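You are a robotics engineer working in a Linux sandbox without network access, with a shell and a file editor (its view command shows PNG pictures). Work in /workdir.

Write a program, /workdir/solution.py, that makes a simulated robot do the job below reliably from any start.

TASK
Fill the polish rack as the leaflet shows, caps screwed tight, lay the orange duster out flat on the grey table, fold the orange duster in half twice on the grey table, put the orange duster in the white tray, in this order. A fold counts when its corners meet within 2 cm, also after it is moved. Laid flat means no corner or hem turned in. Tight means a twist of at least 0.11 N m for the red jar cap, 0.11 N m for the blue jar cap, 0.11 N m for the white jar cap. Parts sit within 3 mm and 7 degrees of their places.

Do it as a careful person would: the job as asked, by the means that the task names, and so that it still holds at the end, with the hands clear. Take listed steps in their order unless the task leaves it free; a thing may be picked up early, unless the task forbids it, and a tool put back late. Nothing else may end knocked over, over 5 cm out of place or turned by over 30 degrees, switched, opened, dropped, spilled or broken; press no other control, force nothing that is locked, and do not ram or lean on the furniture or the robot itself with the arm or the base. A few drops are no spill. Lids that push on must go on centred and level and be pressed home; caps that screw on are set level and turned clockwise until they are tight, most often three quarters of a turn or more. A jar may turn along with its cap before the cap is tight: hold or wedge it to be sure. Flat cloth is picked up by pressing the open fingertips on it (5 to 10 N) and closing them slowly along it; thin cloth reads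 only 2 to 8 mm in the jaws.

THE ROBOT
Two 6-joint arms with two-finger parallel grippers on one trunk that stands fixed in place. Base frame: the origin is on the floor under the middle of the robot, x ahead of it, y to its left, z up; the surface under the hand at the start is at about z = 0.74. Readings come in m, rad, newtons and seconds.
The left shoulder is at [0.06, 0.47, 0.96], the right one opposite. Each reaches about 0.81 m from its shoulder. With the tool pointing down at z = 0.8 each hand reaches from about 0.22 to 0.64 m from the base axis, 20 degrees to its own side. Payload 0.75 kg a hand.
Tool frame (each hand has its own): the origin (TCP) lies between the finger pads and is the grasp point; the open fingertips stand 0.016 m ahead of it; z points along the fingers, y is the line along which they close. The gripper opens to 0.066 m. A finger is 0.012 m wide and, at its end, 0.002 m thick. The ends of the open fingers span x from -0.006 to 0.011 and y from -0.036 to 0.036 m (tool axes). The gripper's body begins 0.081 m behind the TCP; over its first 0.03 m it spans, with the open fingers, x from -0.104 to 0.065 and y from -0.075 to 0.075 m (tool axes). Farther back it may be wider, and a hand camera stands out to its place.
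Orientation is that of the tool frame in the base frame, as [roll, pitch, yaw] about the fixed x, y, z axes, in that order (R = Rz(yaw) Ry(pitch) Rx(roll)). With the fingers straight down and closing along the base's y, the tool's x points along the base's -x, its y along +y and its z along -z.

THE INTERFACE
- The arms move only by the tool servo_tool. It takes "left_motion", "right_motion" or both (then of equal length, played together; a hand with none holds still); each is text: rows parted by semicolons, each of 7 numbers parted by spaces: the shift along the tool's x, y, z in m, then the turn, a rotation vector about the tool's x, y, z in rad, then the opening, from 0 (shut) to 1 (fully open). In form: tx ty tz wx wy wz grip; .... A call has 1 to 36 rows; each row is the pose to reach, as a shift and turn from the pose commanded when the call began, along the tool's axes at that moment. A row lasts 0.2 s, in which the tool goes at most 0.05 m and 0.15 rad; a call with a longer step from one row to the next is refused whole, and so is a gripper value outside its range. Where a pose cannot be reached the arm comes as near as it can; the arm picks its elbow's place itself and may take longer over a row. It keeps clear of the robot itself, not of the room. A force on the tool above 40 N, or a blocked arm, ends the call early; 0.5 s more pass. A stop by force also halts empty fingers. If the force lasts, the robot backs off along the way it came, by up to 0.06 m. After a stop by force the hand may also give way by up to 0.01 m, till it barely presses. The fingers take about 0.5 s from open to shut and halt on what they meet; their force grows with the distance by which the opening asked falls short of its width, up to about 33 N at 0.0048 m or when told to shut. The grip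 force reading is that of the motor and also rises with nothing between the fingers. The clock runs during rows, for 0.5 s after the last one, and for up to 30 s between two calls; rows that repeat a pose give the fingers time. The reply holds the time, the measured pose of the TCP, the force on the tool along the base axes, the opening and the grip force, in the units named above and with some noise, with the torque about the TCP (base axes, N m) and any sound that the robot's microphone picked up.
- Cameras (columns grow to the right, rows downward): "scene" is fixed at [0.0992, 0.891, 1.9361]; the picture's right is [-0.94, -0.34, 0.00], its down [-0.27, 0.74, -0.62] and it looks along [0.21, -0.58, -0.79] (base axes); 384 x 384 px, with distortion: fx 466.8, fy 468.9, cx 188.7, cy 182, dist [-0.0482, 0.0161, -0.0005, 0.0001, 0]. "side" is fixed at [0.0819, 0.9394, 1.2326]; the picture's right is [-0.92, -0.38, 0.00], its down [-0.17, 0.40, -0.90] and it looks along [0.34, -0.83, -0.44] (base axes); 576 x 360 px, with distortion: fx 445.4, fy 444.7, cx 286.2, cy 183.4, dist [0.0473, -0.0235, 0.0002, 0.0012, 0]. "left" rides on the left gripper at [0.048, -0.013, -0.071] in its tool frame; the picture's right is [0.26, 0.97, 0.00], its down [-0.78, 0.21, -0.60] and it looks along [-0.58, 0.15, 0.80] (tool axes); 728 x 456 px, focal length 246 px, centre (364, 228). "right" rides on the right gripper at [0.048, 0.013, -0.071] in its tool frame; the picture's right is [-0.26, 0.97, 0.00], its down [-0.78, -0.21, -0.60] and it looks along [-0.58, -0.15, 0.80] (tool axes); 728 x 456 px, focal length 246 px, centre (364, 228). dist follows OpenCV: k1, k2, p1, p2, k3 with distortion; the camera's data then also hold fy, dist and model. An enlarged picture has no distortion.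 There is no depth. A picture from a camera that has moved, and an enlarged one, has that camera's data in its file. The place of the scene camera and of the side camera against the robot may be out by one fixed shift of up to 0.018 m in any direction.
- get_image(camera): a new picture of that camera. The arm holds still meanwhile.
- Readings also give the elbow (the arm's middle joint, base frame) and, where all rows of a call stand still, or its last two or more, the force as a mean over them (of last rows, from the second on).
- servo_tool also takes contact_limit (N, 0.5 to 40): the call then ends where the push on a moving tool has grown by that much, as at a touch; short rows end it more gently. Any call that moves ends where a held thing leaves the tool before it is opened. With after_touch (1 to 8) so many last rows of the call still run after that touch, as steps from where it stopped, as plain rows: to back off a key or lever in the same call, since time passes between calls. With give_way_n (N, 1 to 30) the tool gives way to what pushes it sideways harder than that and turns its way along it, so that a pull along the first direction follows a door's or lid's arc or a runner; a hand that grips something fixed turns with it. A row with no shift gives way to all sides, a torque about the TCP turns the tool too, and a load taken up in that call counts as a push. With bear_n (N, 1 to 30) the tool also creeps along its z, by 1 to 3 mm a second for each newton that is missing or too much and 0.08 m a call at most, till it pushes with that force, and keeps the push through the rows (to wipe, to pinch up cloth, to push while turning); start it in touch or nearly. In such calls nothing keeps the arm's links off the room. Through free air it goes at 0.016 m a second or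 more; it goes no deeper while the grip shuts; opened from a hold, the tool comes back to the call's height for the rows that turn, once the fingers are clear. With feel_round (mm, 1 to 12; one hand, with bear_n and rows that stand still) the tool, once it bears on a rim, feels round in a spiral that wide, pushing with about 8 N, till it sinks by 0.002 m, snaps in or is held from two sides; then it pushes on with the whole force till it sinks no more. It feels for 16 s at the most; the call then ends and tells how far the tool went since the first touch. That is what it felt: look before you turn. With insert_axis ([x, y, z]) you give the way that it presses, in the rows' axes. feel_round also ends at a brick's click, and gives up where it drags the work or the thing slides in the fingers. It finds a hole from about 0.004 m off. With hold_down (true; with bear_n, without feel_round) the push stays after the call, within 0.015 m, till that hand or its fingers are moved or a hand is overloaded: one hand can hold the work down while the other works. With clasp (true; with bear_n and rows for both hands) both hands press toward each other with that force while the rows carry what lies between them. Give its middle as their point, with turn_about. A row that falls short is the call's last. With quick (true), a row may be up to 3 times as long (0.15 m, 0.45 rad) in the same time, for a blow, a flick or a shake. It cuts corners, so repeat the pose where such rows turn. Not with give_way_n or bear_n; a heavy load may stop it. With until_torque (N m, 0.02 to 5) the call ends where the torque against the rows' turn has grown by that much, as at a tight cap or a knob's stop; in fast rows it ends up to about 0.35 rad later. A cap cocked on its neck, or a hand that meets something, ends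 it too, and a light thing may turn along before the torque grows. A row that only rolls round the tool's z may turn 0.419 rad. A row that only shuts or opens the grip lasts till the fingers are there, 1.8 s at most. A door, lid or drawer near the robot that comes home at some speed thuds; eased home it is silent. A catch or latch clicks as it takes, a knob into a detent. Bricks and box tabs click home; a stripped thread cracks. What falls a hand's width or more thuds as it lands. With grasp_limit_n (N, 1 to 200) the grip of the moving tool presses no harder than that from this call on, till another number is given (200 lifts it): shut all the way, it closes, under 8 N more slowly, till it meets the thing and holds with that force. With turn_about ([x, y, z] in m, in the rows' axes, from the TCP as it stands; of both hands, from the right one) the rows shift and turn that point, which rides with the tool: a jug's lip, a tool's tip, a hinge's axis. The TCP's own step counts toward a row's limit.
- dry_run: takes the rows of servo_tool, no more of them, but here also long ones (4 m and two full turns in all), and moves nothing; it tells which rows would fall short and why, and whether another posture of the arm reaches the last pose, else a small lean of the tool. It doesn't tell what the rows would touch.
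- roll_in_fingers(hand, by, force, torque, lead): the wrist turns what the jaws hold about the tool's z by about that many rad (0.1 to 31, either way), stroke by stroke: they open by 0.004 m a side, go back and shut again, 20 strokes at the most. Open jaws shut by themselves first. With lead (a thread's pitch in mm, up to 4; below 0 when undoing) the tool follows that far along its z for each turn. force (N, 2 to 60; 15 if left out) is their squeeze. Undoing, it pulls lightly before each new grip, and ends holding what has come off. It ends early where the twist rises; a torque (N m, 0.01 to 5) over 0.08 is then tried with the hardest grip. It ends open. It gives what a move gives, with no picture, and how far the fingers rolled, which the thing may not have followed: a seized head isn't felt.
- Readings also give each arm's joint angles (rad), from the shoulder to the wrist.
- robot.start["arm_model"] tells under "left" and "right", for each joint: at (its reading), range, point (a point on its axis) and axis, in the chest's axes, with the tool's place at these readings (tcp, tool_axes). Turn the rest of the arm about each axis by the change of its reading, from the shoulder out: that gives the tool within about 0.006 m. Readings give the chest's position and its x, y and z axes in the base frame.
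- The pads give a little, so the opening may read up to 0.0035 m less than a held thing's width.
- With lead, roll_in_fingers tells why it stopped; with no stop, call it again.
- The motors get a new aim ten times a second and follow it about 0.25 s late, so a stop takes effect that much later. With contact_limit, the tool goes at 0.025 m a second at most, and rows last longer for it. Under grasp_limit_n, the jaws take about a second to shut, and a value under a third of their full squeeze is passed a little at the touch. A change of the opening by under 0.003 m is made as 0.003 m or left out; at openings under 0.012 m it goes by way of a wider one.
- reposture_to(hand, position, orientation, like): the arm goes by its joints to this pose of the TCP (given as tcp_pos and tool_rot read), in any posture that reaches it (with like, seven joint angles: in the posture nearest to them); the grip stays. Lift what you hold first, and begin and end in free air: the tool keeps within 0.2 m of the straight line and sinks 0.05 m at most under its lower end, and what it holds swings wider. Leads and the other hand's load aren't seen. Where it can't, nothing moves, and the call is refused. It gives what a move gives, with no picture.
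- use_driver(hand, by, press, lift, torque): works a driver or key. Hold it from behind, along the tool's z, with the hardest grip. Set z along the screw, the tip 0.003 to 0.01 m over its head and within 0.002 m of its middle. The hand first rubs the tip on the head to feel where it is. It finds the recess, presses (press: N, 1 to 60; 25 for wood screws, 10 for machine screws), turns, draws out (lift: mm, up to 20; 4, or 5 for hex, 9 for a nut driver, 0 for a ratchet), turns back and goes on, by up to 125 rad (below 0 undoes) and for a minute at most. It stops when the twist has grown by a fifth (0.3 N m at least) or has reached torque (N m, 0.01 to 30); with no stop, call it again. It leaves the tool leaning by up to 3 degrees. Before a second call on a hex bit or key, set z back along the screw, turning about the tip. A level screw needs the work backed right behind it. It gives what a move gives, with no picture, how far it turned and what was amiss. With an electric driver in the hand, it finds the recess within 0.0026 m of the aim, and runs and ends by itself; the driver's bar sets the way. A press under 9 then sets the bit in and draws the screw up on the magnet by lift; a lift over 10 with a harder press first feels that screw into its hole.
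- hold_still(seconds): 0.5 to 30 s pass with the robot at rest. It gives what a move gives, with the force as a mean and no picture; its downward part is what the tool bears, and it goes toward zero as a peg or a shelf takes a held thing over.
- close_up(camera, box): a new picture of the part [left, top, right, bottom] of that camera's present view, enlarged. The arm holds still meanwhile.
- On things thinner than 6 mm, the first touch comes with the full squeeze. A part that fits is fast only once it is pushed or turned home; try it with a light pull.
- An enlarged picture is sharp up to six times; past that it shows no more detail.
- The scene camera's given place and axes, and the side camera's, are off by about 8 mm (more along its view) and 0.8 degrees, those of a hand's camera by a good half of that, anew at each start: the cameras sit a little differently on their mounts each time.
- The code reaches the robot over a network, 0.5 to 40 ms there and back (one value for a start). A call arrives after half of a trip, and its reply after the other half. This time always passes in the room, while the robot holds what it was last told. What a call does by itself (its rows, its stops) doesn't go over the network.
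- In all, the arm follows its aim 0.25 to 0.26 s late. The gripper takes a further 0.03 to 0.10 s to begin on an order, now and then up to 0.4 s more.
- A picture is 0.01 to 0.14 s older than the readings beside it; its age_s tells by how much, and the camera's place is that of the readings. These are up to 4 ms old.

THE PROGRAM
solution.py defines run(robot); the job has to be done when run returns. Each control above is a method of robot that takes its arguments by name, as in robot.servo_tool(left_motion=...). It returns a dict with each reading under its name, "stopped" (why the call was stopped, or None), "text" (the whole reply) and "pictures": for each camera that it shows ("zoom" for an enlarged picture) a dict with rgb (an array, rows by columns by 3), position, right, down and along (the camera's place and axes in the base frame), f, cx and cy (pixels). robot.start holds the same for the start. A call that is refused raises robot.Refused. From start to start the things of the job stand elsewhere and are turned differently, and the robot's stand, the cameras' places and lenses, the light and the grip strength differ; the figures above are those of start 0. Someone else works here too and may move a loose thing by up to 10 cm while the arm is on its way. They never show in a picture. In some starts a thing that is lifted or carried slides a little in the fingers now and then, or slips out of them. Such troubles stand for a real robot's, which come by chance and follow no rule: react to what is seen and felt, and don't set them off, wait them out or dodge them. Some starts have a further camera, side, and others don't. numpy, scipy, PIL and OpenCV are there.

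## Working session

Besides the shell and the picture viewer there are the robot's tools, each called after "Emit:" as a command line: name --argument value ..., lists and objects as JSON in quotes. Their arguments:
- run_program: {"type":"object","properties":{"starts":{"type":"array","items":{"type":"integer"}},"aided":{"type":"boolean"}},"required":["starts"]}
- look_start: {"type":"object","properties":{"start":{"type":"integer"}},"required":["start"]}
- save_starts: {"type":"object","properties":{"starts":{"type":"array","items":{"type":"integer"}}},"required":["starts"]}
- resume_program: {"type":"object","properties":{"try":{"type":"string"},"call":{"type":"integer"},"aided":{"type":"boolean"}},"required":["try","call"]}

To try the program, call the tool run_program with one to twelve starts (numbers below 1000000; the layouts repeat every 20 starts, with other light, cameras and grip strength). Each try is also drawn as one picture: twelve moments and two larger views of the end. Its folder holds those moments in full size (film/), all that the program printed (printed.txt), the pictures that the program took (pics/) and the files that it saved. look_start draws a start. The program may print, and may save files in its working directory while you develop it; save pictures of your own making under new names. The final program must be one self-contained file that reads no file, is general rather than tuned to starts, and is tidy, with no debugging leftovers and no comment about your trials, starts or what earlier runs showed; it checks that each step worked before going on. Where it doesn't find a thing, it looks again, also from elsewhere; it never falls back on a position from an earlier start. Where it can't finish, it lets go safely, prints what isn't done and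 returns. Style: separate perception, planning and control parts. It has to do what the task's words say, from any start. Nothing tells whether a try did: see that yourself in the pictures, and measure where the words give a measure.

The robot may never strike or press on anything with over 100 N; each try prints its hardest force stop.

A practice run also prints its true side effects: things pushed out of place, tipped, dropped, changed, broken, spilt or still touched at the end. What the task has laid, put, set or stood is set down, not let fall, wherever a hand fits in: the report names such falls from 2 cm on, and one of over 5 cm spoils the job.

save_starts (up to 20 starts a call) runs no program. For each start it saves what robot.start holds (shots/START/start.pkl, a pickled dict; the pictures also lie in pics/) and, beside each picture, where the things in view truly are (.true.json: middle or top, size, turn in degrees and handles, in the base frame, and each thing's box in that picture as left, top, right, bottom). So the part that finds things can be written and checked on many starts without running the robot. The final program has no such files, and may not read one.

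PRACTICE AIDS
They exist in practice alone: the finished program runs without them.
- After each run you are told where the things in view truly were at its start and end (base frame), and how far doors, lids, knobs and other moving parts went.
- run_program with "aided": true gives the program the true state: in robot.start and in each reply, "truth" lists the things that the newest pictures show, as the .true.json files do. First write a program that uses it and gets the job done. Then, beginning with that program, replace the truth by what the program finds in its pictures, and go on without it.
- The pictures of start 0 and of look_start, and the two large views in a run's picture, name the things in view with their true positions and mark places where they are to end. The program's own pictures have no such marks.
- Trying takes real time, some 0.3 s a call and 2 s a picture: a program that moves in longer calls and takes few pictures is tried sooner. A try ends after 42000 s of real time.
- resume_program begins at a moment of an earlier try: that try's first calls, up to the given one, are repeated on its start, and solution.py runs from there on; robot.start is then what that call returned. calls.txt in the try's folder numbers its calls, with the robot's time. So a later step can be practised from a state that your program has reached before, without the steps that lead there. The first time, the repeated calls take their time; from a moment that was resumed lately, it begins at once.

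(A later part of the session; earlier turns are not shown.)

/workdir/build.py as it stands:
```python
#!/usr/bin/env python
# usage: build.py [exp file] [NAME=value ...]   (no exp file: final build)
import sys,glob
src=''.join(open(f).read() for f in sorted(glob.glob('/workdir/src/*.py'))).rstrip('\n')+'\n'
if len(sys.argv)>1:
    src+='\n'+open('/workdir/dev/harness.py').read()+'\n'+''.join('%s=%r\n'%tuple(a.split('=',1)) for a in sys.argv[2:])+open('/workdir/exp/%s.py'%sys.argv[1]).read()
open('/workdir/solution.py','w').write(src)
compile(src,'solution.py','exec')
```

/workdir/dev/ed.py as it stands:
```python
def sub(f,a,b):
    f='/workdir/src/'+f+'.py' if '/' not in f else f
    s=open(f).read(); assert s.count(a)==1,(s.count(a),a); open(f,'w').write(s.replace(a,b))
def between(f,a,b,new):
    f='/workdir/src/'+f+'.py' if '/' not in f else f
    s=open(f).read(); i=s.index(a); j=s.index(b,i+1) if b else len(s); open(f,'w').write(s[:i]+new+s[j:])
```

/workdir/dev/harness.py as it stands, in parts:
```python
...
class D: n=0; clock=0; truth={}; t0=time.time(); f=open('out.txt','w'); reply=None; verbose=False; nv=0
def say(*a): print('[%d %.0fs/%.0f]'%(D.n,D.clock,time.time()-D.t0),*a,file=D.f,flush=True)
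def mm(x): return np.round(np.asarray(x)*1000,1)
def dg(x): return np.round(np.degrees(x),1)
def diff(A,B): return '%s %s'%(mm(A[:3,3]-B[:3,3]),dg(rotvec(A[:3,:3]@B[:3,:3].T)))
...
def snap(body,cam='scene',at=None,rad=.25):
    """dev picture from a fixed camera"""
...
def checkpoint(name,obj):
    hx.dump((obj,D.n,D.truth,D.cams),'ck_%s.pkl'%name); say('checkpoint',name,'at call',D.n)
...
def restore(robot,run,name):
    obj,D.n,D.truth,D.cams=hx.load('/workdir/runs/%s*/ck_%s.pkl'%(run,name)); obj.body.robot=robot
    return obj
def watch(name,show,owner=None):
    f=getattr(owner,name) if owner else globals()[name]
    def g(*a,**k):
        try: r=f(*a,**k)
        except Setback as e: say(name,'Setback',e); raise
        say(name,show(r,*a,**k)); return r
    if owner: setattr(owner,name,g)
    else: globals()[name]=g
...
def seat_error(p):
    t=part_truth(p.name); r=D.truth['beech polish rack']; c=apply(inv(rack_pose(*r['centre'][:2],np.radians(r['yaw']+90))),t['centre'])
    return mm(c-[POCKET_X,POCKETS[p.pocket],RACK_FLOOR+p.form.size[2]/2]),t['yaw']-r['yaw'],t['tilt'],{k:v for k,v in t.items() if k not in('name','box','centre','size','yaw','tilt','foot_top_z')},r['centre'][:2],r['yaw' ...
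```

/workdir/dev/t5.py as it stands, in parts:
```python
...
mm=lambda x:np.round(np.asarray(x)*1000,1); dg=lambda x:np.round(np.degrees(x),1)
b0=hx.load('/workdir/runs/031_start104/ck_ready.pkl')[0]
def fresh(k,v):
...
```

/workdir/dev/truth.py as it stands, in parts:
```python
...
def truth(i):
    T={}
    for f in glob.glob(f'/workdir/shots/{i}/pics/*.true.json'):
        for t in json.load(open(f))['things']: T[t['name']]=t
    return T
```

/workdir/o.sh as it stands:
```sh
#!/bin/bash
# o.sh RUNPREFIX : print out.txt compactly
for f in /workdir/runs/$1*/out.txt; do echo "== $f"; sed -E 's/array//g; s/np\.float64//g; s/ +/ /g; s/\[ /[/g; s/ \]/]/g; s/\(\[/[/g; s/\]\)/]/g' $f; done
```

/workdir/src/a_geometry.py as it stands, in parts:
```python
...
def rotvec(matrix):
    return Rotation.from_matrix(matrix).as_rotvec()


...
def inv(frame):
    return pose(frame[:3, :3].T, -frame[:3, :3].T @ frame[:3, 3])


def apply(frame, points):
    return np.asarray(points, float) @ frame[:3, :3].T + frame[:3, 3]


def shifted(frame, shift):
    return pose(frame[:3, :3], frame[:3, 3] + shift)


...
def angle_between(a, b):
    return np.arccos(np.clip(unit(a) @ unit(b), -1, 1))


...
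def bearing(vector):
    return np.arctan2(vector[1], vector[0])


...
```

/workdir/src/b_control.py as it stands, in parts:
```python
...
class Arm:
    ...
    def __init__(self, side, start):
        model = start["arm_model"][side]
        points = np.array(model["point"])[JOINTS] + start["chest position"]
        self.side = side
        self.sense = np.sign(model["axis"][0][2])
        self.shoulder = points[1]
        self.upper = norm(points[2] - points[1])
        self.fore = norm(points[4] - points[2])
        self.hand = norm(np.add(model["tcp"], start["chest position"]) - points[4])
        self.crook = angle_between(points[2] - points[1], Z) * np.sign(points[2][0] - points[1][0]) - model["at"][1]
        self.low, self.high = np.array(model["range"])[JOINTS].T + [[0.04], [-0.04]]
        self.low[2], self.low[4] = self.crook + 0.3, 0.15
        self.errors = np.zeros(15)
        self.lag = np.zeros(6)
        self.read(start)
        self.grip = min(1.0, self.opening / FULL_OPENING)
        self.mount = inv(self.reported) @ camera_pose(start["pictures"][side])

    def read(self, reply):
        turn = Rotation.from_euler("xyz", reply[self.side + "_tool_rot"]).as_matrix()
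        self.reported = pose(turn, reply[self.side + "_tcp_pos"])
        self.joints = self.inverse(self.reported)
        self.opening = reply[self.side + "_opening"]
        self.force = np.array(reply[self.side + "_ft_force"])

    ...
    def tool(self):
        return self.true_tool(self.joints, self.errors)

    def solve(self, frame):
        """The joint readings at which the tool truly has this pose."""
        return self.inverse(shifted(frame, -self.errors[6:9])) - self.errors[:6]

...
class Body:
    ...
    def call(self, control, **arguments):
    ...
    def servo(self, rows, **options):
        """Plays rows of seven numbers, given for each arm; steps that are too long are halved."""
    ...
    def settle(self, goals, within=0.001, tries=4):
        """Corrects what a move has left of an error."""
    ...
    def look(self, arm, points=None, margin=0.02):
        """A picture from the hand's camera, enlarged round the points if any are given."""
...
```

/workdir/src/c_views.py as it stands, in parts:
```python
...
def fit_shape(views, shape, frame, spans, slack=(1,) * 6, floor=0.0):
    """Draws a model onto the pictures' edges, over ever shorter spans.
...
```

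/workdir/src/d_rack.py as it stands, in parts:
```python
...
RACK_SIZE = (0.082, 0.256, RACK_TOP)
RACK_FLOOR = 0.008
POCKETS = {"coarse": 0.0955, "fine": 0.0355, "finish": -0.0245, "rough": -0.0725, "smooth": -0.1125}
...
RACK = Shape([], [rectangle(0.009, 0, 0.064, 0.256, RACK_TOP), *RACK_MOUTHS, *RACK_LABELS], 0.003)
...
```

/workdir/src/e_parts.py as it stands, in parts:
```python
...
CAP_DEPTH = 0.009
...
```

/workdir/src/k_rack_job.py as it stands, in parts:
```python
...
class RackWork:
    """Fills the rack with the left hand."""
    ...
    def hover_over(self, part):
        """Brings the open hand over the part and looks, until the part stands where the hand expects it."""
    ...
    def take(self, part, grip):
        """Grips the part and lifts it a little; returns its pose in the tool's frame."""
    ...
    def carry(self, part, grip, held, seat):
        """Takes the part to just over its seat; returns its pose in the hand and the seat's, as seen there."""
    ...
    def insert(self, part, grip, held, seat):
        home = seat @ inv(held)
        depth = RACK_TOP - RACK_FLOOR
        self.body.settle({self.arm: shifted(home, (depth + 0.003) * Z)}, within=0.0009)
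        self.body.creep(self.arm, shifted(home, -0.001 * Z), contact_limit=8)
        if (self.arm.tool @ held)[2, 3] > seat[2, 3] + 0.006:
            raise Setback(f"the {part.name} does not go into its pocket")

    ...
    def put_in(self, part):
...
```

```bash
cd /workdir && cat exp/cl.py exp/cl2.py exp/cl3.py
```

```text
def leaning(arm,tip,yaw,lean=0,toward=None):
    """tool pose with its fingertips at tip"""
    for l in np.arange(lean,1.25,.03):
        R=downward(yaw,l,arm.bearing_to(tip) if toward is None else toward); T=pose(R,np.array(tip)-FINGERTIP*R[:,2])
        if arm.reaches(T): return T
    raise Setback('unreachable %s %s'%(arm.side,tip))
def tip_of(T): return apply(T,[0,0,FINGERTIP])
def near_yaw(arm,p,yaw): return arm.bearing_to(p)+wrap(yaw-arm.bearing_to(p),np.pi)
def pinch_pose(arm,p,closing,dev=.8):
    best=[]
    for d in np.linspace(-dev,dev,13):
        yaw=near_yaw(arm,p,bearing(closing)-np.pi/2+d)
        try: T=leaning(arm,p,yaw,0,yaw)
        except Setback: continue
        l=angle_between(T[:3,2],-Z)
        if l<.85: best.append((abs(d)+.8*l,T))
    if not best: raise Setback('no pinch')
    return min(best,key=lambda o:o[0])[1]
def yaw_of(T):
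    ax=np.cross(T[:3,2],-Z); R=rot(unit(ax)*angle_between(T[:3,2],-Z))@T[:3,:3]; return bearing(-R[:,0])
def survey(body,pts,both=True):
    views=[]; pts=np.array(pts)
    for k in range(4):
        arm=body.arms[::-1][k%2]; other=body.arms[arm is body.left]
        G={arm:vantage(arm,pts)}
        if norm(other.tool[:3,3]-G[arm][:3,3])<.35: G[other]=parking(other)
        body.move(G,grip=1); views.append(body.look(arm)); sp=Spread(views)
        pts=sp.outline[::20] if k==0 or not len(sp.unseen) else np.vstack([sp.unseen[::3],sp.outline[::100]])
        if not len(sp.unseen) and k>0: break
    chart_png(views,sp); say('survey',len(views),'area %.2f'%(sp.area/SIDE**2),'unseen',len(sp.unseen),[(*mm(sp.at(i)[:2]).astype(int).tolist(),round(l,2)) for i,l in zip(*sp.tips())],'\n      truth',cloth_truth())
    return sp
def zone(x,y,a=.16,b=.14): r=rectangle(x,y,2*a,2*b,TABLE); return np.vstack([r,along_outline(r,.06)[0]])
def state(body,tag,arms): say(tag,[(a.side[0],mm(tip_of(a.tool)),mm(a.opening),a.force) for a in arms])
def close_look(body,arms): [body.look(a,apply(a.tool,[0,0,.01]),.04) for a in arms]
def pinch(body,G,width=.04,force=7,rows=10,look=1):
    arms=list(G); g=width/FULL_OPENING
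    body.move({a:shifted(G[a],.08*Z) for a in G},grip=g)
    body.move({a:shifted(G[a],.025*Z) for a in G},speed=.1)
    body.move({a:shifted(G[a],.004*Z) for a in G},speed=.05)
    body.servo({a:[[0,0,0,0,0,0,g]]*4 for a in G},bear_n=force); state(body,' borne',arms)
    if look>1: close_look(body,arms)
    r=body.servo({a:[[0,0,0,0,0,0,x] for x in [*np.linspace(g,0,rows+1)[1:],0,0]] for a in G},bear_n=force)
    if r['stopped']: body.set_grip(arms,0,4)
    state(body,' shut',arms)
    body.move({a:shifted(a.tool,.04*Z) for a in G},speed=.08); state(body,' lifted',arms)
    if look: close_look(body,arms)
def release(body,arms,away):
    body.set_grip(arms,.03); body.follow({a:[shifted(a.tool,away+.01*Z),shifted(a.tool,away+.09*Z)] for a in arms},speed=.12)
def hem_options(sp):
    idx,like=sp.tips(); n=len(sp.outline); out=[]
    for k,i in enumerate(idx):
        for s in (1,-1):
            for m in range(1,len(idx)):
                kk=(k+s*m)%len(idx); steps=(s*(idx[kk]-i))%n
                if .19<steps*STEP<.31 and norm(sp.at(i)-sp.at(idx[kk]))>.13: out.append((like[k]*like[kk]*.8**(m-1),i,s,steps,True))
            steps=20
            while steps<130:
                P=sp.at(i+s*np.arange(steps+1)); e=unit(P[-1]-P[0])
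                if np.abs(np.cross(P-P[0],e)[:,2]).max()>.008: break
                steps+=2
            if steps*STEP>.12: out.append((like[k]*steps*STEP/SIDE*.6,i,s,steps-4,False))
    return sorted(out,key=lambda o:-o[0])
def two_hand(body,pts,inwards,gap2,ymid,x0,x1,h0):
    flip=pts[0][1]<pts[1][1]; order=[1,0] if flip else [0,1]
    P={a:pts[k] for a,k in zip(body.arms,order)}
    G={a:pinch_pose(a,at_height(pts[k],TABLE+.003),inwards[k]) for a,k in zip(body.arms,order)}
    pinch(body,G,look=2)
    L,R=body.arms; span=tip_of(L.tool)-tip_of(R.tool); gap=norm(span); gap2=max(gap,gap2); turn=wrap(np.pi/2-bearing(span)); mid=(tip_of(L.tool)+tip_of(R.tool))/2
    yaws={a:yaw_of(a.tool) for a in P}; yc=ymid+(-1 if flip else 1)*(SIDE-.04-gap2)/2
    twist={a:wrap(-yaws[a]+np.pi/2-turn,np.pi)+turn for a in P}
    def at(c,s=1): return {a:leaning(a,c-a.sense*(gap+s*(gap2-gap))/2*heading(np.pi/2-(1-s)*turn),yaws[a]+s*twist[a]) for a in P}
    top=np.array([x0,yc,TABLE+h0])
    W=[at(at_height(mid+(top-mid)*s**2,mid[2]+(top[2]-mid[2])*np.sin(s*np.pi/2)),s) for s in np.linspace(0,1,6)[1:]]
    body.follow({a:[w[a] for w in W] for a in P},speed=.15,rest=3); snap(body,'side',[x0,yc,TABLE+.15],.35); state(body,' hung',P)
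    W=[at(np.array([x0+(x1-x0)*s,yc,TABLE+.02+(h0-.02)*max(0,1-s/.9)])) for s in np.linspace(0,1,11)[1:]]
    body.follow({a:[w[a] for w in W] for a in P},speed=.12); snap(body,'side',[(x0+x1)/2,yc,TABLE+.05],.25); state(body,' laid',P)
    release(body,list(P),.02*np.sign(x1-x0)*X)
def spread_step(body,sp,ymid,xn):
    C=hem_options(sp); say('options',[(round(c[0],2),mm(sp.at(c[1])[:2]),c[2],c[3]*2,c[4]) for c in C[:4]])
    _,i,s,steps,full=C[0]; I=[i+s*11,i+s*(steps-11)]
    two_hand(body,[sp.at(k)+.004*sp.inward(k) for k in I],[sp.inward(k) for k in I],.22 if full else 0,ymid,xn+.29,xn,.29 if full else .33)
def from_dish(body,ymid,xn):
    L,R=body.arms
    body.move({R:vantage(R,zone(.42,-.33,.12,.12))}); v=body.look(R); sp=Spread([v],TABLE+.035); chart_png([v],sp,(.22,-.6),(.8,0),TABLE+.035)
    far=sp.outline[np.argmax(norm(sp.outline-sp.centre))]; g=sp.centre+.4*(far-sp.centre); e=unit(far-sp.centre)
    G=pinch_pose(R,at_height(g,TABLE+.022),np.cross(e,Z))
    body.move({R:shifted(G,.09*Z)},grip=.7); body.move({R:G},speed=.06)
    body.set_grip([R],0,4); state(body,'shut',[R]); body.look(R); yaw=yaw_of(R.tool)
    body.follow({R:[leaning(R,at_height(sp.centre,TABLE+.2),yaw),leaning(R,at_height(sp.centre,TABLE+.38),yaw)]})
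    body.move({R:leaning(R,[xn,ymid,TABLE+.36],yaw)},rest=2); state(body,'up',[R]); snap(body,'side',[xn,ymid,TABLE+.2],.35)
    body.follow({R:[leaning(R,[xn+dx,ymid,TABLE+h],yaw) for dx,h in ((0,.3),(.06,.22),(.13,.14),(.2,.07),(.27,.04))]},speed=.15)
    release(body,[R],0*X)
exec(open('/workdir/exp/cl.py').read())
HAND=np.array([[[-.104,-.085,-.14],[.065,.085,-.081]],[[-.06,-.04,-.24],[.05,.04,-.14]],[[-.016,-.055,-.081],[.016,.055,-.03]],[[-.008,-.035,-.03],[.008,.035,.016]]])
HAND_PTS=np.vstack([[lo+(hi-lo)*s for s in itertools.product((0,.25,.5,.75,1),(0,.25,.5,.75,1),(0,1)) if {0,1}&set(s[:2])] for lo,hi in HAND])
def hand_gap(A,B):
    g=[]
    for a,b in ((A,B),(B,A)):
        p=apply(inv(b)@a,HAND_PTS)[:,None]
        g.append(norm(np.maximum(np.maximum(HAND[:,0]-p,p-HAND[:,1]),0)).min())
    return min(g)
def at_tip(tip,R): return pose(R,np.array(tip)-FINGERTIP*R[:,2])
def pinch_options(arm,p,closing,dev=.8,both=True):
    out=[]
    for d in np.linspace(-dev,dev,7) if dev else [0]:
        for half in (0,np.pi):
            yaw=bearing(closing)-np.pi/2+d+half
            off=abs(wrap(yaw-arm.bearing_to(p)))
            if off>2.2: continue
            for l in np.arange(-.6,.85,.1):
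                T=at_tip(p,downward(yaw,l))
                if arm.reaches(T,.1) and arm.reaches(shifted(T,.08*Z)): out.append((abs(d)**2+.5*l*l+.1*off,T))
    return sorted(out,key=lambda o:o[0])
def pair(oa,ob,gap=.025):
    for c,A,B in sorted(((a[0]+b[0],a[1],b[1]) for a in oa for b in ob),key=lambda o:o[0]):
        if hand_gap(A,B)>gap: return A,B
    raise Setback('no pair')
def describe(T): return 'yaw %.0f lean %.0f to %.0f'%(dg(yaw_of(T)),dg(angle_between(T[:3,2],-Z)),dg(bearing(T[:3,2])))
def pinch(body,G,width=.04,force=7,rows=8,look=1):
    arms=list(G); g=width/FULL_OPENING
    body.move({a:shifted(G[a],.06*Z) for a in G},grip=g)
    body.move({a:shifted(G[a],.02*Z) for a in G},speed=.1)
    body.move({a:shifted(G[a],.002*Z) for a in G},speed=.05); state(body,' down',arms)
    body.servo({a:[[0,0,0,0,0,0,g]]*4 for a in G},bear_n=force); state(body,' borne',arms)
    if look>1: close_look(body,arms)
    r=body.servo({a:[[0,0,0,0,0,0,x] for x in [*np.linspace(g,0,rows+1)[1:],0]] for a in G},bear_n=force)
    if r['stopped']: body.set_grip(arms,0,4)
    state(body,' shut',arms)
    body.move({a:shifted(a.tool,.04*Z) for a in G},speed=.08); state(body,' lifted',arms)
    if look: close_look(body,arms)
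def carry_pair(body,c,gap,yaws,span=np.pi/2):
    """poses for both hands with tips gap apart about c"""
    L,R=body.arms; O=[]
    for a in body.arms:
        p=c-a.sense*gap/2*heading(span); o=[]
        for l in np.arange(0,1.2,.08):
            for sw in (-.6,-.3,0,.3,.6):
                T=at_tip(p,downward(yaws[a],l,a.bearing_to(p)+sw))
                if a.reaches(T,.08): o.append((l*l+.1*sw*sw,T))
        O.append(sorted(o,key=lambda o:o[0])[:30])
    return dict(zip(body.arms,pair(*O,gap=.02)))
def two_hand(body,pts,inwards,gap2,ymid,x0,x1,h0):
    flip=pts[0][1]<pts[1][1]; order=[1,0] if flip else [0,1]
    G=dict(zip(body.arms,pair(*[pinch_options(a,at_height(pts[k],TABLE+.003),inwards[k]) for a,k in zip(body.arms,order)])))
    say('pinch',[describe(T) for T in G.values()],mm(hand_gap(*G.values())))
    pinch(body,G,look=2); P=body.arms
    L,R=body.arms; span=tip_of(L.tool)-tip_of(R.tool); gap=norm(span); gap2=max(gap,gap2); turn=wrap(np.pi/2-bearing(span)); mid=(tip_of(L.tool)+tip_of(R.tool))/2
    yaws={a:yaw_of(a.tool) for a in P}; yc=ymid+(-1 if flip else 1)*(SIDE-.04-gap2)/2
    def at(c,s=1): return carry_pair(body,c,gap+min(1,3*s)*(gap2-gap),{a:yaws[a]+s*turn for a in P},np.pi/2-(1-s)*turn)
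    top=np.array([x0,yc,TABLE+h0])
    W=[at(at_height(mid+(top-mid)*s**2,mid[2]+(top[2]-mid[2])*np.sin(s*np.pi/2)),s) for s in np.linspace(0,1,6)[1:]]
    say([[describe(T) for T in w.values()] for w in W])
    body.follow({a:[w[a] for w in W] for a in P},speed=.15,rest=3); snap(body,'side',[x0,yc,TABLE+.15],.35); state(body,' hung',P)
    W=[at(np.array([x0+(x1-x0)*s,yc,TABLE+.02+(h0-.02)*max(0,1-s/.9)])) for s in np.linspace(0,1,11)[1:]]
    body.follow({a:[w[a] for w in W] for a in P},speed=.12); snap(body,'side',[(x0+x1)/2,yc,TABLE+.05],.25); state(body,' laid',P)
    release(body,list(P),.02*np.sign(x1-x0)*X)
exec(open('/workdir/exp/cl2.py').read())
LEANS=np.array(sorted([(a,b,0) for a in np.arange(-15,16)*.08 for b in np.arange(-15,16)*.08],key=lambda v:np.hypot(*v[:2])))
def stance(arm,tip,yaw,lean=np.zeros(3)):
    for l in LEANS+lean:
        T=at_tip(tip,downward(yaw,norm(l),bearing(l)))
        if norm(l)<1.2 and arm.reaches(T,.08) and arm.solve(T)[4]>.35: return T
    raise Setback('unreachable %s %s'%(arm.side,mm(tip)))
def corners_of(sp):
    idx,like=sp.tips(); P=sp.at(idx[np.argsort(-like)[:4]]); c=P.mean(0)
    return [P[np.argmax((P-c)@d)] for d in ([1,1,0],[1,-1,0],[-1,1,0],[-1,-1,0])]
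def refine(body,arm,p,z=TABLE+THICKNESS,tol=.025):
    v=body.look(arm,[p],.06); sp=Spread([v],z); idx,like=sp.tips()
    ok=[(norm((sp.at(i)-p)[:2]),i) for i,l in zip(idx,like) if l>.3 and (not len(sp.unseen) or norm(sp.unseen-sp.at(i)).min()>.008)]
    if not ok or min(ok)[0]>tol: say('  no corner',arm.side); return p
    q=sp.at(min(ok)[1]); say('  corner',arm.side,mm(q-p)); return q
def pinch2(body,G,width=.044,depth=.006,look=1):
    arms=list(G); g=width/FULL_OPENING
    G={a:shifted(T,(TABLE-min(apply(T,[0,s*width/2,FINGERTIP])[2] for s in (-1,1)))*Z) for a,T in G.items()}
    body.move({a:shifted(G[a],.03*Z) for a in G},speed=.1,grip=g)
    body.move({a:shifted(G[a],.012*Z) for a in G},speed=.08)
    body.move({a:shifted(G[a],-depth*Z) for a in G},speed=.05,rest=1,pressing=True); state(body,' down',arms)
    if look>1: close_look(body,arms)
    ws=[*np.arange(width-.008,.012,-.008),0,0]
    r=body.servo({a:[[0,0,0,0,0,0,w/FULL_OPENING] for k,w in enumerate(ws)] for a in G})
    if r['stopped']: body.set_grip(arms,0,2)
    state(body,' shut',arms)

def fold1(body,sp,side=0,inset=.012,short=.018,H=.085,endlean=.4):
    L,R=body.arms; fl,fr,nl,nr=corners_of(sp); c=(fl+fr+nl+nr)/4
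    src={L:fl,R:fr}; dst={L:nl,R:nr}
    def plan(): return dict(zip(body.arms,pair(*[pinch_options(a,at_height(src[a]+inset*unit(c-src[a]),TABLE+.002),unit(c-src[a]),.3) for a in body.arms])))
    G=plan(); body.move({a:shifted(G[a],.06*Z) for a in G},grip=1)
    for a in G:
        q=refine(body,a,src[a]); G[a]=shifted(G[a],(q-src[a])*[1,1,0]); src[a]=q
    say('pinch',[describe(T) for T in G.values()]); pinch2(body,G,look=1)
    u=unit(nl+nr-fl-fr); P0={a:(tip_of(a.tool),yaw_of(a.tool)) for a in G}
    def way(a,ss):
        p0,y0=P0[a]; y1=y0+2*wrap(bearing(u)+np.pi/2-y0,np.pi); p1=at_height(dst[a]-short*u+side*np.cross(u,Z)+.008*unit(sum(dst.values())-2*dst[a]),TABLE+.014)
        return [stance(a,p0+(p1-p0)*s+H*np.sin(np.pi*s**.75)*Z,y0+(y1-y0)*min(1,s/.8),endlean*s*unit(c-dst[a])) for s in ss]
    body.follow({a:way(a,[.05,.15,.3,.45,.6,.7]) for a in G},speed=.12); snap(body,'side',c+.05*Z,.25); state(body,' mid',G)
    for a in G: dst[a]=refine(body,a,dst[a]-.015*u,tol=.04)
    u=unit(np.cross(Z,dst[L]-dst[R]))
    body.follow({a:way(a,[.8,.9]) for a in G},speed=.1)
    body.follow({a:way(a,[1]) for a in G},speed=.06); snap(body,'side',c+.05*Z,.25); state(body,' laid',G); say(mm(dst[L]),mm(dst[R]))
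    say([describe(a.tool) for a in G]); body.set_grip(list(G),.02,1)
    body.follow({a:[shifted(a.tool,.02*unit(dst[a]-c)+.015*Z),shifted(a.tool,.03*unit(dst[a]-c)+.08*Z)] for a in G},speed=.12); snap(body,'side',c+.02*Z,.2)
def box_of(sp):
    (x,y),(w,h),a=cv2.minAreaRect(sp.outline[:,:2].astype(np.float32)); a=np.radians(a)
    if w>h: w,h,a=h,w,a+np.pi/2
    a=wrap(a,np.pi); return np.array([x,y,TABLE]),heading(a),heading(a+np.pi/2),w,h

def edge_at(body,arm,p,u):
    sp=Spread([body.look(arm,[p],.06)],TABLE+.006); P=sp.outline; P=P[np.abs(np.cross(P-p,u)[:,2])<.006]; return P[np.argmin(norm(P-p))]
def withdraw(body,arms,aways):
    W={}
    for a,d in zip(arms,aways):
        p=tip_of(a.tool); l=unit(a.tool[:3,2]*[1,1,0])*angle_between(a.tool[:3,2],-Z)
        W[a]=[stance(a,p+.02*d+.015*Z,yaw_of(a.tool),l),stance(a,p+.03*d+.08*Z,yaw_of(a.tool),l)]
    body.follow(W,speed=.12)
def fold2(body,sp,arm,along=.045,short=.034,H=.1,endz=.02):
    fl,fr,nl,nr=corners_of(sp); c=(fl+fr+nl+nr)/4
    (sn,sf),(dn,df)=((nr,fr),(nl,fl)) if arm is body.right else ((nl,fl),(nr,fr))
    u=unit(dn-sn); e=unit(np.cross(u,Z)); e*=np.sign(e@(sf-sn)); other=body.arms[arm is body.left]
    if along: src,d,inner,width,tilt=sn+along*unit(sf-sn),u,.025,.036,.28
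    else: src,d,inner,width,tilt=sn,unit(u+e),.032,.044,.1
    y0=near_yaw(arm,src,bearing(d)-np.pi/2)
    if not along: y0=arm.bearing_to(dn)+wrap(bearing(u)-np.pi/2-arm.bearing_to(dn),np.pi); y0+=wrap(bearing(d)-bearing(u))
    G=stance(arm,at_height(src+(inner-width/2)*d,TABLE+.004),y0,tilt*d); say(describe(G))
    body.move({other:parking(other),arm:shifted(G,.06*Z)},grip=1)
    q=edge_at(body,arm,src,d) if along else refine(body,arm,src); G=shifted(G,(q-src)*[1,1,0])
    pinch2(body,{arm:G},width=width,depth=.004); p0=tip_of(arm.tool)
    def way(ss):
        e1=unit(df-dn); u1=np.cross(e1,Z); u1*=np.sign(u1@u); y1=y0+2*wrap(bearing(u)-np.pi/2-y0,np.pi)+wrap(bearing(u1)-bearing(u))
        p1=at_height(dn+(along or .008)*e1-short*u1,TABLE+endz)
        return {arm:[stance(arm,p0+(p1-p0)*s+H*(2*np.sqrt(s*(1-s)) if s>.5 else np.sin(np.pi*s))*Z,y0+(y1-y0)*min(1,s/.8),tilt*d*(1-s)-.3*s*u) for s in ss]}
    body.follow(way([.05,.15]),speed=.1); close_look(body,[arm]); state(body,' lifted',[arm])
    body.follow(way([.3,.45,.6]),speed=.12); snap(body,'side',c+.05*Z,.2)
    v=body.look(arm,[dn,df],.04); s2=Spread([v],TABLE+.007); e0=unit(df-dn); P=s2.outline; t=(P-dn)@e0; off=(P-dn)@u
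    ok=(t>.02)&(t<norm(df-dn)-.025)&(np.abs(off)<.03)
    if len(s2.unseen): ok&=norm(P[:,None]-s2.unseen).min(1)>.004
    k=np.polyfit(t[ok],off[ok],1); say('edge',ok.sum(),mm(k[1]),dg(k[0])); w=norm(df-dn); dn=dn+k[1]*u; df=df+(k[1]+k[0]*w)*u
    body.follow(way([.7,.8,.9,.96]),speed=.1); body.look(arm,[dn,df],.03); body.follow(way([1]),speed=.06); snap(body,'side',c+.05*Z,.2); state(body,' laid',[arm]); say(describe(arm.tool),mm(dn),mm(df))
    body.set_grip([arm],.025,1); withdraw(body,[arm],[u]); snap(body,'side',c+.02*Z,.2)

def to_tray(body,sp,tray,tyaw,tilt=.55,width=.06,inset=.016):
    L,arm=body.arms; fl,fr,nl,nr=corners_of(sp); c=(fl+fr+nl+nr)/4; p=(nr+fr)/2; u=unit(np.cross(Z,fr-nr))
    y0=near_yaw(arm,p,bearing(u)-np.pi/2); G=stance(arm,at_height(p+inset*u,TABLE+.02),y0,tilt*u); say(describe(G))
    body.move({L:parking(L),arm:shifted(G,.07*Z)},grip=1); body.look(arm,[p],.08)
    pinch2(body,{arm:G},width=width,depth=.001,look=2); p0=tip_of(arm.tool); snap(body,'side',c+.02*Z,.2)
    body.follow({arm:[stance(arm,p0+.03*Z+.005*u,y0,tilt*u),stance(arm,p0+.09*Z+.03*u,y0,.3*u),stance(arm,p0+.17*Z+.06*u,y0,.1*u)]},speed=.1); state(body,' lifted',[arm]); snap(body,'side',c+.08*Z,.2)
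    v=heading(tyaw); y1=y0+wrap(tyaw-bearing(u))
    def at(d,h,l): return stance(arm,at_height(tray+d*v,TABLE+h),y1,l*v)
    body.move({arm:at(.04,.2,.1)},speed=.15,rest=2); snap(body,'scene',tray+.08*Z,.25)
    body.follow({arm:[at(.04,.135,.1),at(.015,.11,.2),at(-.02,.07,.3),at(-.05,.04,.35),at(-.06,.028,.35)]},speed=.08); state(body,' laid',[arm]); say(describe(arm.tool)); body.look(arm,[tray],.1); snap(body,'side',tray,.2)
    body.set_grip([arm],.035,1); p=tip_of(arm.tool)
    body.follow({arm:[stance(arm,p-.012*v+.03*Z,y1,.3*v),stance(arm,p-.02*v+.12*Z,y1,.3*v)]},speed=.1); body.set_grip([arm],1,1); body.look(arm,[tray],.1); say(cloth_truth()); snap(body,'side',tray,.2)
def offsets(dirn):
    C=np.array(D.truth['orange duster']['own_corners']); C=C[np.argsort(C[:,2])]; a=heading(dirn); 
    C0=np.array(D.truth['orange duster']['own_corners']); d=C0-C0[0]
    say('OFFSETS along',mm(d@a),'across',mm(d@np.cross(a,Z)),'z',mm(d[:,2]),'spread',mm(norm((C0[:,None]-C0)[...,:2]).max()))
```

```bash
cd /workdir && python - <<'E'
import sys; sys.path.insert(0,'dev')
from ed import *
sub('src/d_rack.py','RACK_FLOOR = 0.008','RACK_FLOOR = 0.0105')
sub('src/k_rack_job.py','''shifted(home, -0.001 * Z), contact_limit=8)''','''shifted(home, -0.0005 * Z), contact_limit=16)''')
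E
cat > exp/rk.py <<'E'
def fl(F): return '%s y%.0f t%.1f'%(mm(F[:3,3]),dg(bearing(F[:3,0])),dg(angle_between(F[:3,2],Z)))
watch('choose_grip',lambda r,a,p,*k:(p.name,fl(p.frame),'w',r[0].width,r[0].opening,dg(rotvec(r[0].tool[:3,:3]@np.diag([-1,1,-1]))),'roll',float(dg(a.solve(p.frame@r[0].tool)[5])),float(dg(a.solve(r[1]@r[0].tool)[5]))))
watch('fit_in_hand',lambda r,v,f,e:(round(r.visible,2),round(r.matched,2),diff(inv(v.tool)@r.frame,inv(v.tool)@e)))
watch('creep',lambda r,b,a,g,**k:(r and r[:30],diff(a.tool,g),a.force),Body)
watch('settle',lambda r,b,G,**k:[diff(a.tool,g) for a,g in G.items()],Body)
_rr=RackWork.register_rack
def rr(s,v):
    o=s.bench.rack; f=fit_shape([v],RACK,o,(0.005,.003,.002,.0012),(0.02,)*3+(0.01,0.01,0.1)); r=_rr(s,v); say('rack',r,round(f.visible,2),round(f.matched,2),diff(s.bench.rack,o)); return r
RackWork.register_rack=rr
def cap_truth(p):
    t=D.truth[p.name.replace('cap','jar cap')]; j=D.truth[p.pocket+' compound jar']; r=D.truth['beech polish rack']
    return mm(np.subtract(t['centre'],j['centre'])),'yaw',t['yaw'],'tilt',t['tilt'],{k:v for k,v in t.items() if k not in('name','box','centre','size','yaw','tilt','foot_top_z')},'jar',j['centre'],j['yaw'],j['tilt'],'rack',r['centre'][:2],r['yaw']
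E
cat > exp/r1.py <<'E'
exec(open('/workdir/exp/rk.py').read())
def main(robot):
    b=restore(robot,'031_start104','ready'); w=RackWork(b); w.body=b.body; body=b.body; arm=w.arm
    for p in w.parts[:3]:
        w.put_in(p); b.body.look(w.arm); say('SEAT',p.name,seat_error(p))
    p=w.parts[3]
    grip, seat = w.hover_over(p)
    held = w.take(p, grip)
    held, seat = w.carry(p, grip, held, seat)
    w.tmp=(grip,held,seat); checkpoint('cap',w)
    home = seat @ inv(held)
    body.settle({arm: shifted(home, (CAP_DEPTH + 0.003) * Z)}, within=0.0008)
    def show(tag): body.look(arm,apply(seat,[0,0,0]),.035); say(tag,diff(arm.tool@held,seat),arm.force,mm(arm.opening),cap_truth(p))
    show('above'); snap(body,'side',seat[:3,3],.08)
    r=body.servo({arm:[[0,0,0,0,0,0,0]]*6},bear_n=4); say(r['text']); show('borne'); snap(body,'side',seat[:3,3],.08)
    r=body.call('roll_in_fingers',hand='left',by=12,force=15,torque=.16,lead=3); say(r['text'],{k:v for k,v in r.items() if k not in('pictures','text','truth') and not k.startswith(('left_','right_'))}); show('rolled'); snap(body,'side',seat[:3,3],.08)
E
./build.py r1; grep checkpoint runs/031_start104/out.txt
```

```text
[47 88s/92] checkpoint ready at call 47
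```

Emit:
resume_program --try "031_start104" --call 47 --aided true

```text
start 104: the program ran to its end; ended at 168 s after 57 calls; force stops 0; side effects: pol fine is still touched; picture: runs/033_start104/film.png
truly, at the start (base frame, m): coarse compound jar middle [0.435, 0.298, 0.773], turned -90.0 degrees; fine compound jar middle [0.435, 0.236, 0.773], turned -90.0 degrees; finish compound jar middle [0.307, 0.325, 0.77], turned 62.0 degrees; rough sanding block middle [0.4, 0.143, 0.774], turned -90.0 degrees; smooth sanding block middle [0.4, 0.189, 0.774], turned -90.0 degrees; red jar cap middle [0.365, 0.236, 0.753], turned 90.0 degrees; blue jar cap middle [0.444, 0.403, 0.753], turned -163.0 degrees; white jar cap middle [0.365, 0.298, 0.753], turned 90.0 degrees; orange duster middle [0.369, -0.39, 0.764], its own corners [[0.382, -0.372, 0.747], [0.442, -0.451, 0.75], [0.418, -0.355, 0.789], [0.276, -0.28, 0.782]], 32% lying open; grey table top [0.598, -0.055, 0.74], turned -90.0 degrees; linen tray top [0.653, -0.408, 0.744], turned -96.0 degrees; blue dish middle [0.397, -0.397, 0.755], turned -90.0 degrees; hard rubber board middle [0.46, 0.255, 0.743], turned -90.0 degrees; beech polish rack middle [0.53, 0.255, 0.759], turned -90.0 degrees
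truly, at the end (base frame, m): coarse compound jar middle [0.535, 0.351, 0.783], turned 0.0 degrees; fine compound jar middle [0.535, 0.291, 0.794], turned -90.0 degrees; finish compound jar middle [0.307, 0.325, 0.77], turned 62.0 degrees; rough sanding block middle [0.4, 0.143, 0.774], turned -90.0 degrees; smooth sanding block middle [0.4, 0.189, 0.774], turned -90.0 degrees; red jar cap middle [0.365, 0.236, 0.753], turned 90.0 degrees; blue jar cap middle [0.444, 0.403, 0.753], turned -163.0 degrees; white jar cap middle [0.365, 0.298, 0.753], turned 90.0 degrees; orange duster middle [0.369, -0.39, 0.764], its own corners [[0.382, -0.372, 0.747], [0.442, -0.451, 0.75], [0.418, -0.355, 0.789], [0.276, -0.28, 0.782]], 32% lying open; grey table top [0.598, -0.055, 0.74], turned -90.0 degrees; linen tray top [0.653, -0.408, 0.744], turned -96.0 degrees; beech polish rack middle [0.53, 0.255, 0.759], turned -90.0 degrees; hard rubber board middle [0.46, 0.255, 0.743], turned -90.0 degrees; blue dish middle [0.397, -0.397, 0.755], turned -90.0 degrees; polish leaflet middle [0.825, -0.055, 0.873], turned -90.0 degrees
```

```bash
cd /workdir && ./o.sh 033 | cut -c1-1200 | tail -42
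```

```text
== /workdir/runs/033_start104/out.txt
[54 103s/16] rack True 1.0 0.73 [-0.1 -0.3 -0.3] [-0.2 0.2 -0.1]
[54 103s/25] choose_grip ('coarse jar', '[432. 292.1 744.9] y-1 t0.2', 'w', 0.034, 0.046, [-0., -0., -90.], 'roll', -67.8, 11.2)
[59 120s/37] settle ['[0.5 0.2 -1.2] [-0.2 -0.1 0.1]']
[63 124s/39] creep (None, '[1.1 0. -0.4] [0.1 0. -0.3]', [-6.3, 3.8, 1.1])
[66 127s/44] fit_in_hand ((0.79), (0.81), '[-0.2 -0.1 -0.7] [-0.1 0.3 0.6]')
[70 133s/51] rack True 0.63 0.8 [-0.3 0.4 0.6] [0.2 -0.1 0.1]
[71 133s/52] fit_in_hand ((0.76), (0.87), '[0. 0.6 0.4] [0.3 0.2 0.5]')
[75 137s/56] settle ['[-1.2 0.1 -3.1] [0.1 0.1 -0.1]']
[79 142s/63] creep (None, '[-0. 0.1 1.] [-0.1 0.1 0.2]', [-6.7, 2.5, 6.])
[83 145s/66] SEAT coarse jar ([0. , 0.5, 0.], 90.0, 0, {}, [0.53, 0.255], -90.0)
[83 145s/66] choose_grip ('fine jar', '[430.8 230.5 744.9] y1 t1.7', 'w', 0.034, 0.046, [-0., -0., -90.], 'roll', -58.6, -71.7)
[87 151s/71] settle ['[-0.5 0.4 -1.2] [0.2 0. -0.2]']
[90 154s/73] creep (None, '[-0.6 -0.6 0.] [0. -0. 0.]', [0.3, -0.5, 3.8])
[93 157s/77] fit_in_hand ((0.76), (0.85), '[0.3 0.1 -0.3] [0.1 0.1 0.5]')
[97 161s/82] rack True 0.57 0.67 [0.6 -0.4 0.1] [0.4 0.1 0.]
[98 161s/83] fit_in_hand ((0.78), (0.82), '[-0.1 -0.1 0.1] [-0. 0.2 0.4]')
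[102 165s/87] settle ['[1.4 -0.9 1.9] [0.1 0.1 0.]']
[104 168s/91] call servo_tool {'contact_limit': 16} stopped in row 3 (left hand): the force on the tool changed by as much as was asked; the commanded pose now lies on the row's line, as far along as the tool got []
[104 168s/91] creep ('stopped in row 3 (left hand): ', '[0.5 1. 11.5] [0.1 -0.1 -0.]', [5.4, -2.2, 0.3])
[104 168s/91] EXC Setback('the fine jar does not go into its pocket') [('main', 1312), ('put_in', 1229), ('insert', 1211)]
```

```bash
cd /workdir && python - <<'E'
import numpy as np,glob
np.set_printoptions(precision=1,suppress=True,linewidth=220)
M=np.loadtxt('runs/033_start104/moves.txt')
for r in M[-32:]:
    q0,l0,g,q1,l1=r[1:31].reshape(5,6)*1000
    print('want',(g-q0)[[0,1,2,4]],'got',(q1-q0)[[0,1,2,4]],'lag0',l0[[0,1,2,4]],'rest',int(r[31]),'n',int(r[32]))
E
```

```text
want [  0.5  20.9   3.6 -28. ] got [  0.1  22.9   2.  -24.7] lag0 [-0.7 12.   7.  -3.5] rest 1 n 2
want [  0.2   9.4   3.8 -16.9] got [  0.1   4.1   8.7 -24.7] lag0 [ 0.8 12.   7.  -3.5] rest 1 n 1
want [ 0.1  5.3 -4.9  7.8] got [ -0.2   8.8 -10.   10.2] lag0 [ 1.4 12.   7.  -3.5] rest 1 n 1
want [  0.  -31.1  -4.5  35.6] got [  0.1 -16.5  -2.   31.1] lag0 [ 1.9 12.  -7.   3.5] rest 1 n 2
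want [  0.  -63.2 -14.5  77.6] got [  0.3 -65.8 -12.1  77.6] lag0 [  1.8 -12.   -7.    3.5] rest 0 n 2
want [-208.5  202.6 -368.1  132.9] got [-209.8  188.4 -362.   130.2] lag0 [  1.5 -12.   -7.    3.5] rest 0 n 14
want [ 1.3 21.  -3.4 -6.7] got [ 0.5 19.1 -2.9 -7.7] lag0 [-2.  12.  -7.   3.5] rest 2 n 1
want [  7.4   7.6   6.8 -14. ] got [ 6.6  9.6  3.7 -5.1] lag0 [ 2.  12.  -7.  -3.5] rest 1 n 1
want [ 0.7 -2.   3.1 -8.9] got [  2.4  -0.7   5.3 -14.8] lag0 [ 2.  12.   7.  -3.5] rest 1 n 1
want [-1.7 -1.3 -2.2  5.8] got [  0.3   1.1 -10.8  14.1] lag0 [  0.3 -12.    7.   -3.5] rest 1 n 1
want [-2.  -2.4  8.6 -8.3] got [ -1.1   0.3  15.5 -16.3] lag0 [ -2.  -12.   -7.    3.5] rest 1 n 1
want [ -0.7  13.4   2.3 -17.3] got [ -2.4   8.8   2.6 -14.2] lag0 [ -2.  -12.    7.   -3.5] rest 1 n 2
want [  1.6  15.9  -0.3 -14.5] got [  0.4  16.5   0.  -13.6] lag0 [-0.3 12.   6.7 -3.5] rest 1 n 2
want [ 1.1  6.  -0.4 -7.3] got [-0.1  3.9 -0.8 -4. ] lag0 [ 2.  12.   4.2 -3.5] rest 1 n 1
want [ 1.2  2.1  0.3 -3.3] got [ 0.1  0.5 -0.6 -0. ] lag0 [ 2.  12.   0.6 -3.5] rest 1 n 1
want [  0.3 -50.1 -13.3  63.4] got [  0.2 -32.2 -17.8  64.7] lag0 [ 2.  12.   4.5 -3.5] rest 0 n 2
want [  0.  -50.9 -25.4  76.2] got [  0.8 -49.  -27.3  73.7] lag0 [  2.  -12.   -7.    3.5] rest 0 n 2
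want [ 313.9 -120.7  214.   -64.4] got [ 316.3 -124.   220.8  -69.7] lag0 [  1.2 -12.   -7.    3.5] rest 2 n 14
want [  9.5  41.1  30.3 -79.2] got [  8.8  23.7  35.5 -75.9] lag0 [  2.  -12.    7.   -3.5] rest 0 n 2
want [  0.2  32.2   0.3 -23.6] got [  1.   33.9   2.4 -25.5] lag0 [ 2.  12.   7.  -3.5] rest 1 n 1
want [ -1.5  22.4   7.1 -31.3] got [ -0.3  21.1   3.  -28.9] lag0 [ 1.2 12.   4.9 -3.5] rest 1 n 2
want [ -1.7  20.1   7.2 -24.3] got [  0.2  23.3   2.8 -18.2] lag0 [-2.  12.   7.  -3.5] rest 1 n 2
want [ -2.1   7.7   5.8 -18.5] got [ -0.2   7.2   6.7 -18.8] lag0 [-2.  12.   7.  -3.5] rest 1 n 1
want [  0.  -29.1  -4.4  33.4] got [ -0.8 -14.   -8.   37.6] lag0 [-2.  12.   7.  -3.5] rest 1 n 2
want [  0.  -59.5 -14.9  74.3] got [  0.4 -58.9 -15.3  73.5] lag0 [ -1.2 -12.   -7.    3.5] rest 0 n 2
want [-210.2  174.5 -324.3  114.3] got [-211.6  158.9 -319.7  111.3] lag0 [ -1.6 -12.   -7.    3.5] rest 0 n 6
want [ 1.4 22.  -1.8 -6.2] got [ 0.9 24.7 -8.  -0.7] lag0 [-2.  12.  -7.   3.5] rest 2 n 1
want [  1.5  11.5  -0.1 -10.2] got [  1.3   6.7  -1.  -16.3] lag0 [ 2.  12.  -7.  -3.5] rest 1 n 1
want [0.2 4.8 0.9 6.1] got [ 1.9  9.2 -1.9 12.4] lag0 [ 2.  12.  -6.1 -3.5] rest 1 n 1
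want [-1.7 -4.5  2.8 -6.3] got [-0.2 -0.3  5.5 -9.6] lag0 [ 0.3 12.   4.3  3.5] rest 1 n 1
want [-1.5 -4.1 -2.7  3.3] got [ -0.4   0.1 -17.8  17.1] lag0 [ -2.  -12.    7.   -3.5] rest 1 n 1
want [ -0.7  11.2  13.7 -27.9] got [ -2.    1.9  24.  -35.8] lag0 [ -2.  -12.   -7.    3.5] rest 1 n 2
```

```bash
cd /workdir && python - <<'E'
import numpy as np,glob
np.set_printoptions(precision=1,suppress=True,linewidth=220)
F=np.array([2.0, 12.0, 7.0, 0.5, 3.5, 2.0])
for f in sorted(glob.glob('runs/03[1-3]*/moves.txt')):
    M=np.loadtxt(f)
    for s in (-1,1):
        R=M[M[:,0]==s]
        if len(R)<8: continue
        q0,l0,g,q1,l1=[R[:,1+6*k:7+6*k]*1000 for k in range(5)]
        out=[]
        for j in range(6):
            want=g[:,j]-q0[:,j]; got=q1[:,j]-q0[:,j]
            rev=(np.abs(l0[:,j]+l1[:,j])<.3*F[j])&(np.abs(l1[:,j])>.9*F[j])&(np.abs(got)>3)
            same=(np.abs(l0[:,j]-l1[:,j])<.3*F[j])&(np.abs(l1[:,j])>.9*F[j])&(np.abs(got)>3)
            e=(got-want)*np.sign(l1[:,j])
            h=F[j]-e[rev]/2
            out.append('%4.1f±%3.1f(%2d)/%4.1f'%(np.median(h) if rev.any() else 0,h.std() if rev.any() else 0,rev.sum(),e[same].std() if same.any() else 0))
        print(f[5:17],s,*out)
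E
```

```text
031_start101 -1  1.3±2.6(19)/ 6.6 11.7±3.8(16)/ 8.4 10.5±2.3(17)/15.0 -0.9±5.4(16)/ 7.3  2.9±2.5(16)/ 9.6  1.3±4.8(27)/11.0
031_start101 1 -1.3±4.5( 7)/ 4.7 11.3±3.7( 6)/ 6.8  4.1±3.6( 5)/21.2  1.0±5.9( 5)/10.7 -0.4±2.1( 5)/ 8.3  5.2±4.4(10)/11.6
031_start102 -1  1.6±1.3(15)/ 7.1 16.5±4.3(16)/ 8.1  4.9±2.5(18)/10.7  0.1±3.8(15)/ 6.5  3.4±3.0(19)/ 6.9  3.5±4.4(24)/ 6.5
031_start102 1  1.5±2.1( 7)/ 6.8  7.9±9.6( 3)/ 6.5  1.8±7.2( 4)/13.3 -1.4±4.7( 7)/ 6.4  5.5±3.5( 9)/ 2.9  4.8±2.1( 6)/ 3.2
031_start104 -1  1.0±2.3(21)/ 5.0 14.9±4.3(19)/ 4.5  6.5±3.7(17)/ 7.4  0.1±3.0(18)/ 9.6  3.2±3.0(20)/ 5.7  2.0±4.0(22)/ 8.2
031_start104 1 -0.8±3.5( 7)/ 1.4 12.0±6.6( 6)/ 9.2  2.4±10.9( 4)/23.3  4.3±8.7( 6)/12.7  4.4±5.7( 6)/12.1  2.9±5.9( 8)/10.4
031_start105 -1  1.2±2.3(17)/ 3.7 14.0±3.7(21)/ 6.4  8.5±2.9(15)/10.0 -0.7±4.5(12)/ 3.6  3.7±3.1(18)/ 6.4  3.4±4.8(22)/ 4.6
031_start105 1 -1.1±3.9(10)/ 2.8 14.7±2.3( 7)/ 9.1  2.5±4.9( 7)/16.4  0.0±4.5( 9)/16.1  1.8±5.2( 6)/ 4.5 -1.3±5.6( 6)/ 6.2
031_start106 -1  1.6±2.8(16)/ 2.4 16.5±4.2(19)/ 4.1  6.9±3.0(18)/ 6.8  1.0±2.9(17)/ 8.7  3.4±2.3(18)/ 5.7  3.5±3.4(27)/ 7.2
031_start106 1  0.9±4.0(10)/ 4.4 15.9±5.4( 7)/ 9.0  6.8±2.4( 5)/14.9  2.1±8.2( 9)/11.1  2.4±1.5( 8)/ 7.8 -1.6±5.2( 8)/ 9.3
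031_start107 -1  1.8±1.1( 7)/ 3.8 14.8±4.3( 6)/ 9.2  5.4±3.9( 7)/ 6.3  3.2±3.1( 6)/ 3.6  2.8±3.0( 7)/ 4.2  4.6±3.8( 5)/ 4.6
031_start107 1  1.4±2.2( 6)/ 3.4 11.7±1.8( 4)/ 6.8  1.8±2.9( 2)/14.1 -0.1±3.2( 4)/ 4.3  5.0±3.2( 7)/ 0.0  0.1±1.2( 3)/ 9.3
031_start108 -1  1.2±1.9(21)/ 6.7 14.5±3.2(20)/ 5.6  8.7±2.0(16)/ 7.9  0.2±3.3(17)/ 9.2  4.9±2.8(21)/ 5.6  3.0±3.3(23)/ 9.0
031_start108 1  1.8±3.7( 9)/ 4.6 10.4±5.7( 6)/ 6.9  1.1±4.5( 8)/ 7.7 -1.2±6.7( 6)/12.5  0.3±5.0( 7)/ 8.4 -0.7±6.6( 6)/ 9.4
031_start109 -1  1.4±2.4(15)/ 3.2 17.3±3.7(19)/ 6.9  7.5±2.0(17)/ 6.9  1.6±3.0(15)/ 8.5  3.1±2.6(20)/ 6.5  2.9±4.5(21)/ 3.1
031_start109 1 -1.1±4.0(12)/ 2.3  9.4±4.9( 4)/ 7.8  6.2±2.6( 7)/ 8.7  0.0±6.4( 8)/ 9.0  3.9±2.3( 9)/ 5.6  1.3±5.9(10)/ 6.9
031_start112 -1  3.0±1.8( 6)/ 2.3 14.3±3.2( 8)/ 4.1  7.7±2.6( 9)/ 1.1  1.0±4.2( 6)/ 3.7  4.7±2.9( 9)/ 1.1  4.1±3.2( 5)/ 9.4
031_start115 -1  3.6±1.8( 8)/ 3.9 14.0±3.7( 6)/10.5  7.1±4.3( 6)/14.3  5.3±4.4( 8)/ 3.0  3.2±2.2( 5)/ 8.5  2.8±5.9( 6)/ 4.9
031_start115 1  0.0±1.8( 7)/ 0.0 13.1±5.8( 6)/ 0.8  8.1±7.7( 6)/ 6.5 -1.8±4.6( 4)/ 9.7  5.3±3.2( 3)/ 9.1  1.1±4.9( 4)/10.2
031_start117 -1  1.3±1.5(16)/ 4.4 14.2±4.0(15)/ 4.5  6.8±2.6(18)/ 5.0  2.3±4.0(18)/ 7.6  3.2±2.1(20)/ 3.8  2.9±4.0(27)/ 7.0
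031_start117 1 -1.7±4.2( 7)/ 3.1 16.1±8.4( 4)/ 7.3  5.3±3.4( 5)/17.1  2.8±6.0( 7)/15.3  3.9±4.4( 8)/ 7.5 -6.2±5.7( 6)/ 9.0
031_start119 -1  1.3±1.4( 5)/ 2.6 10.0±2.5( 4)/ 4.9  7.4±2.2( 6)/ 2.5 -2.0±5.7( 6)/ 3.0  2.5±2.2( 7)/ 4.9 -0.6±3.4( 7)/ 1.2
031_start119 1  1.4±1.5( 5)/ 1.3 15.2±1.9( 3)/ 6.8 10.9±3.0( 5)/ 7.5  1.0±5.3( 3)/ 6.1  2.9±1.9( 6)/ 4.6  7.6±0.6( 2)/ 3.8
032_start104 -1  3.7±3.1( 4)/ 2.0 12.5±5.4(11)/ 4.7  4.5±2.3(18)/ 5.3  0.9±1.2( 8)/ 4.7  2.1±2.6(13)/ 4.4  1.4±4.3(16)/ 6.3
033_start104 -1  1.0±14.6( 5)/ 1.0 19.3±5.4( 9)/ 2.7  3.6±2.5(11)/ 3.6  1.8±0.9( 3)/17.2  0.9±1.8(11)/ 4.5  3.5±21.6( 3)/ 2.5
```

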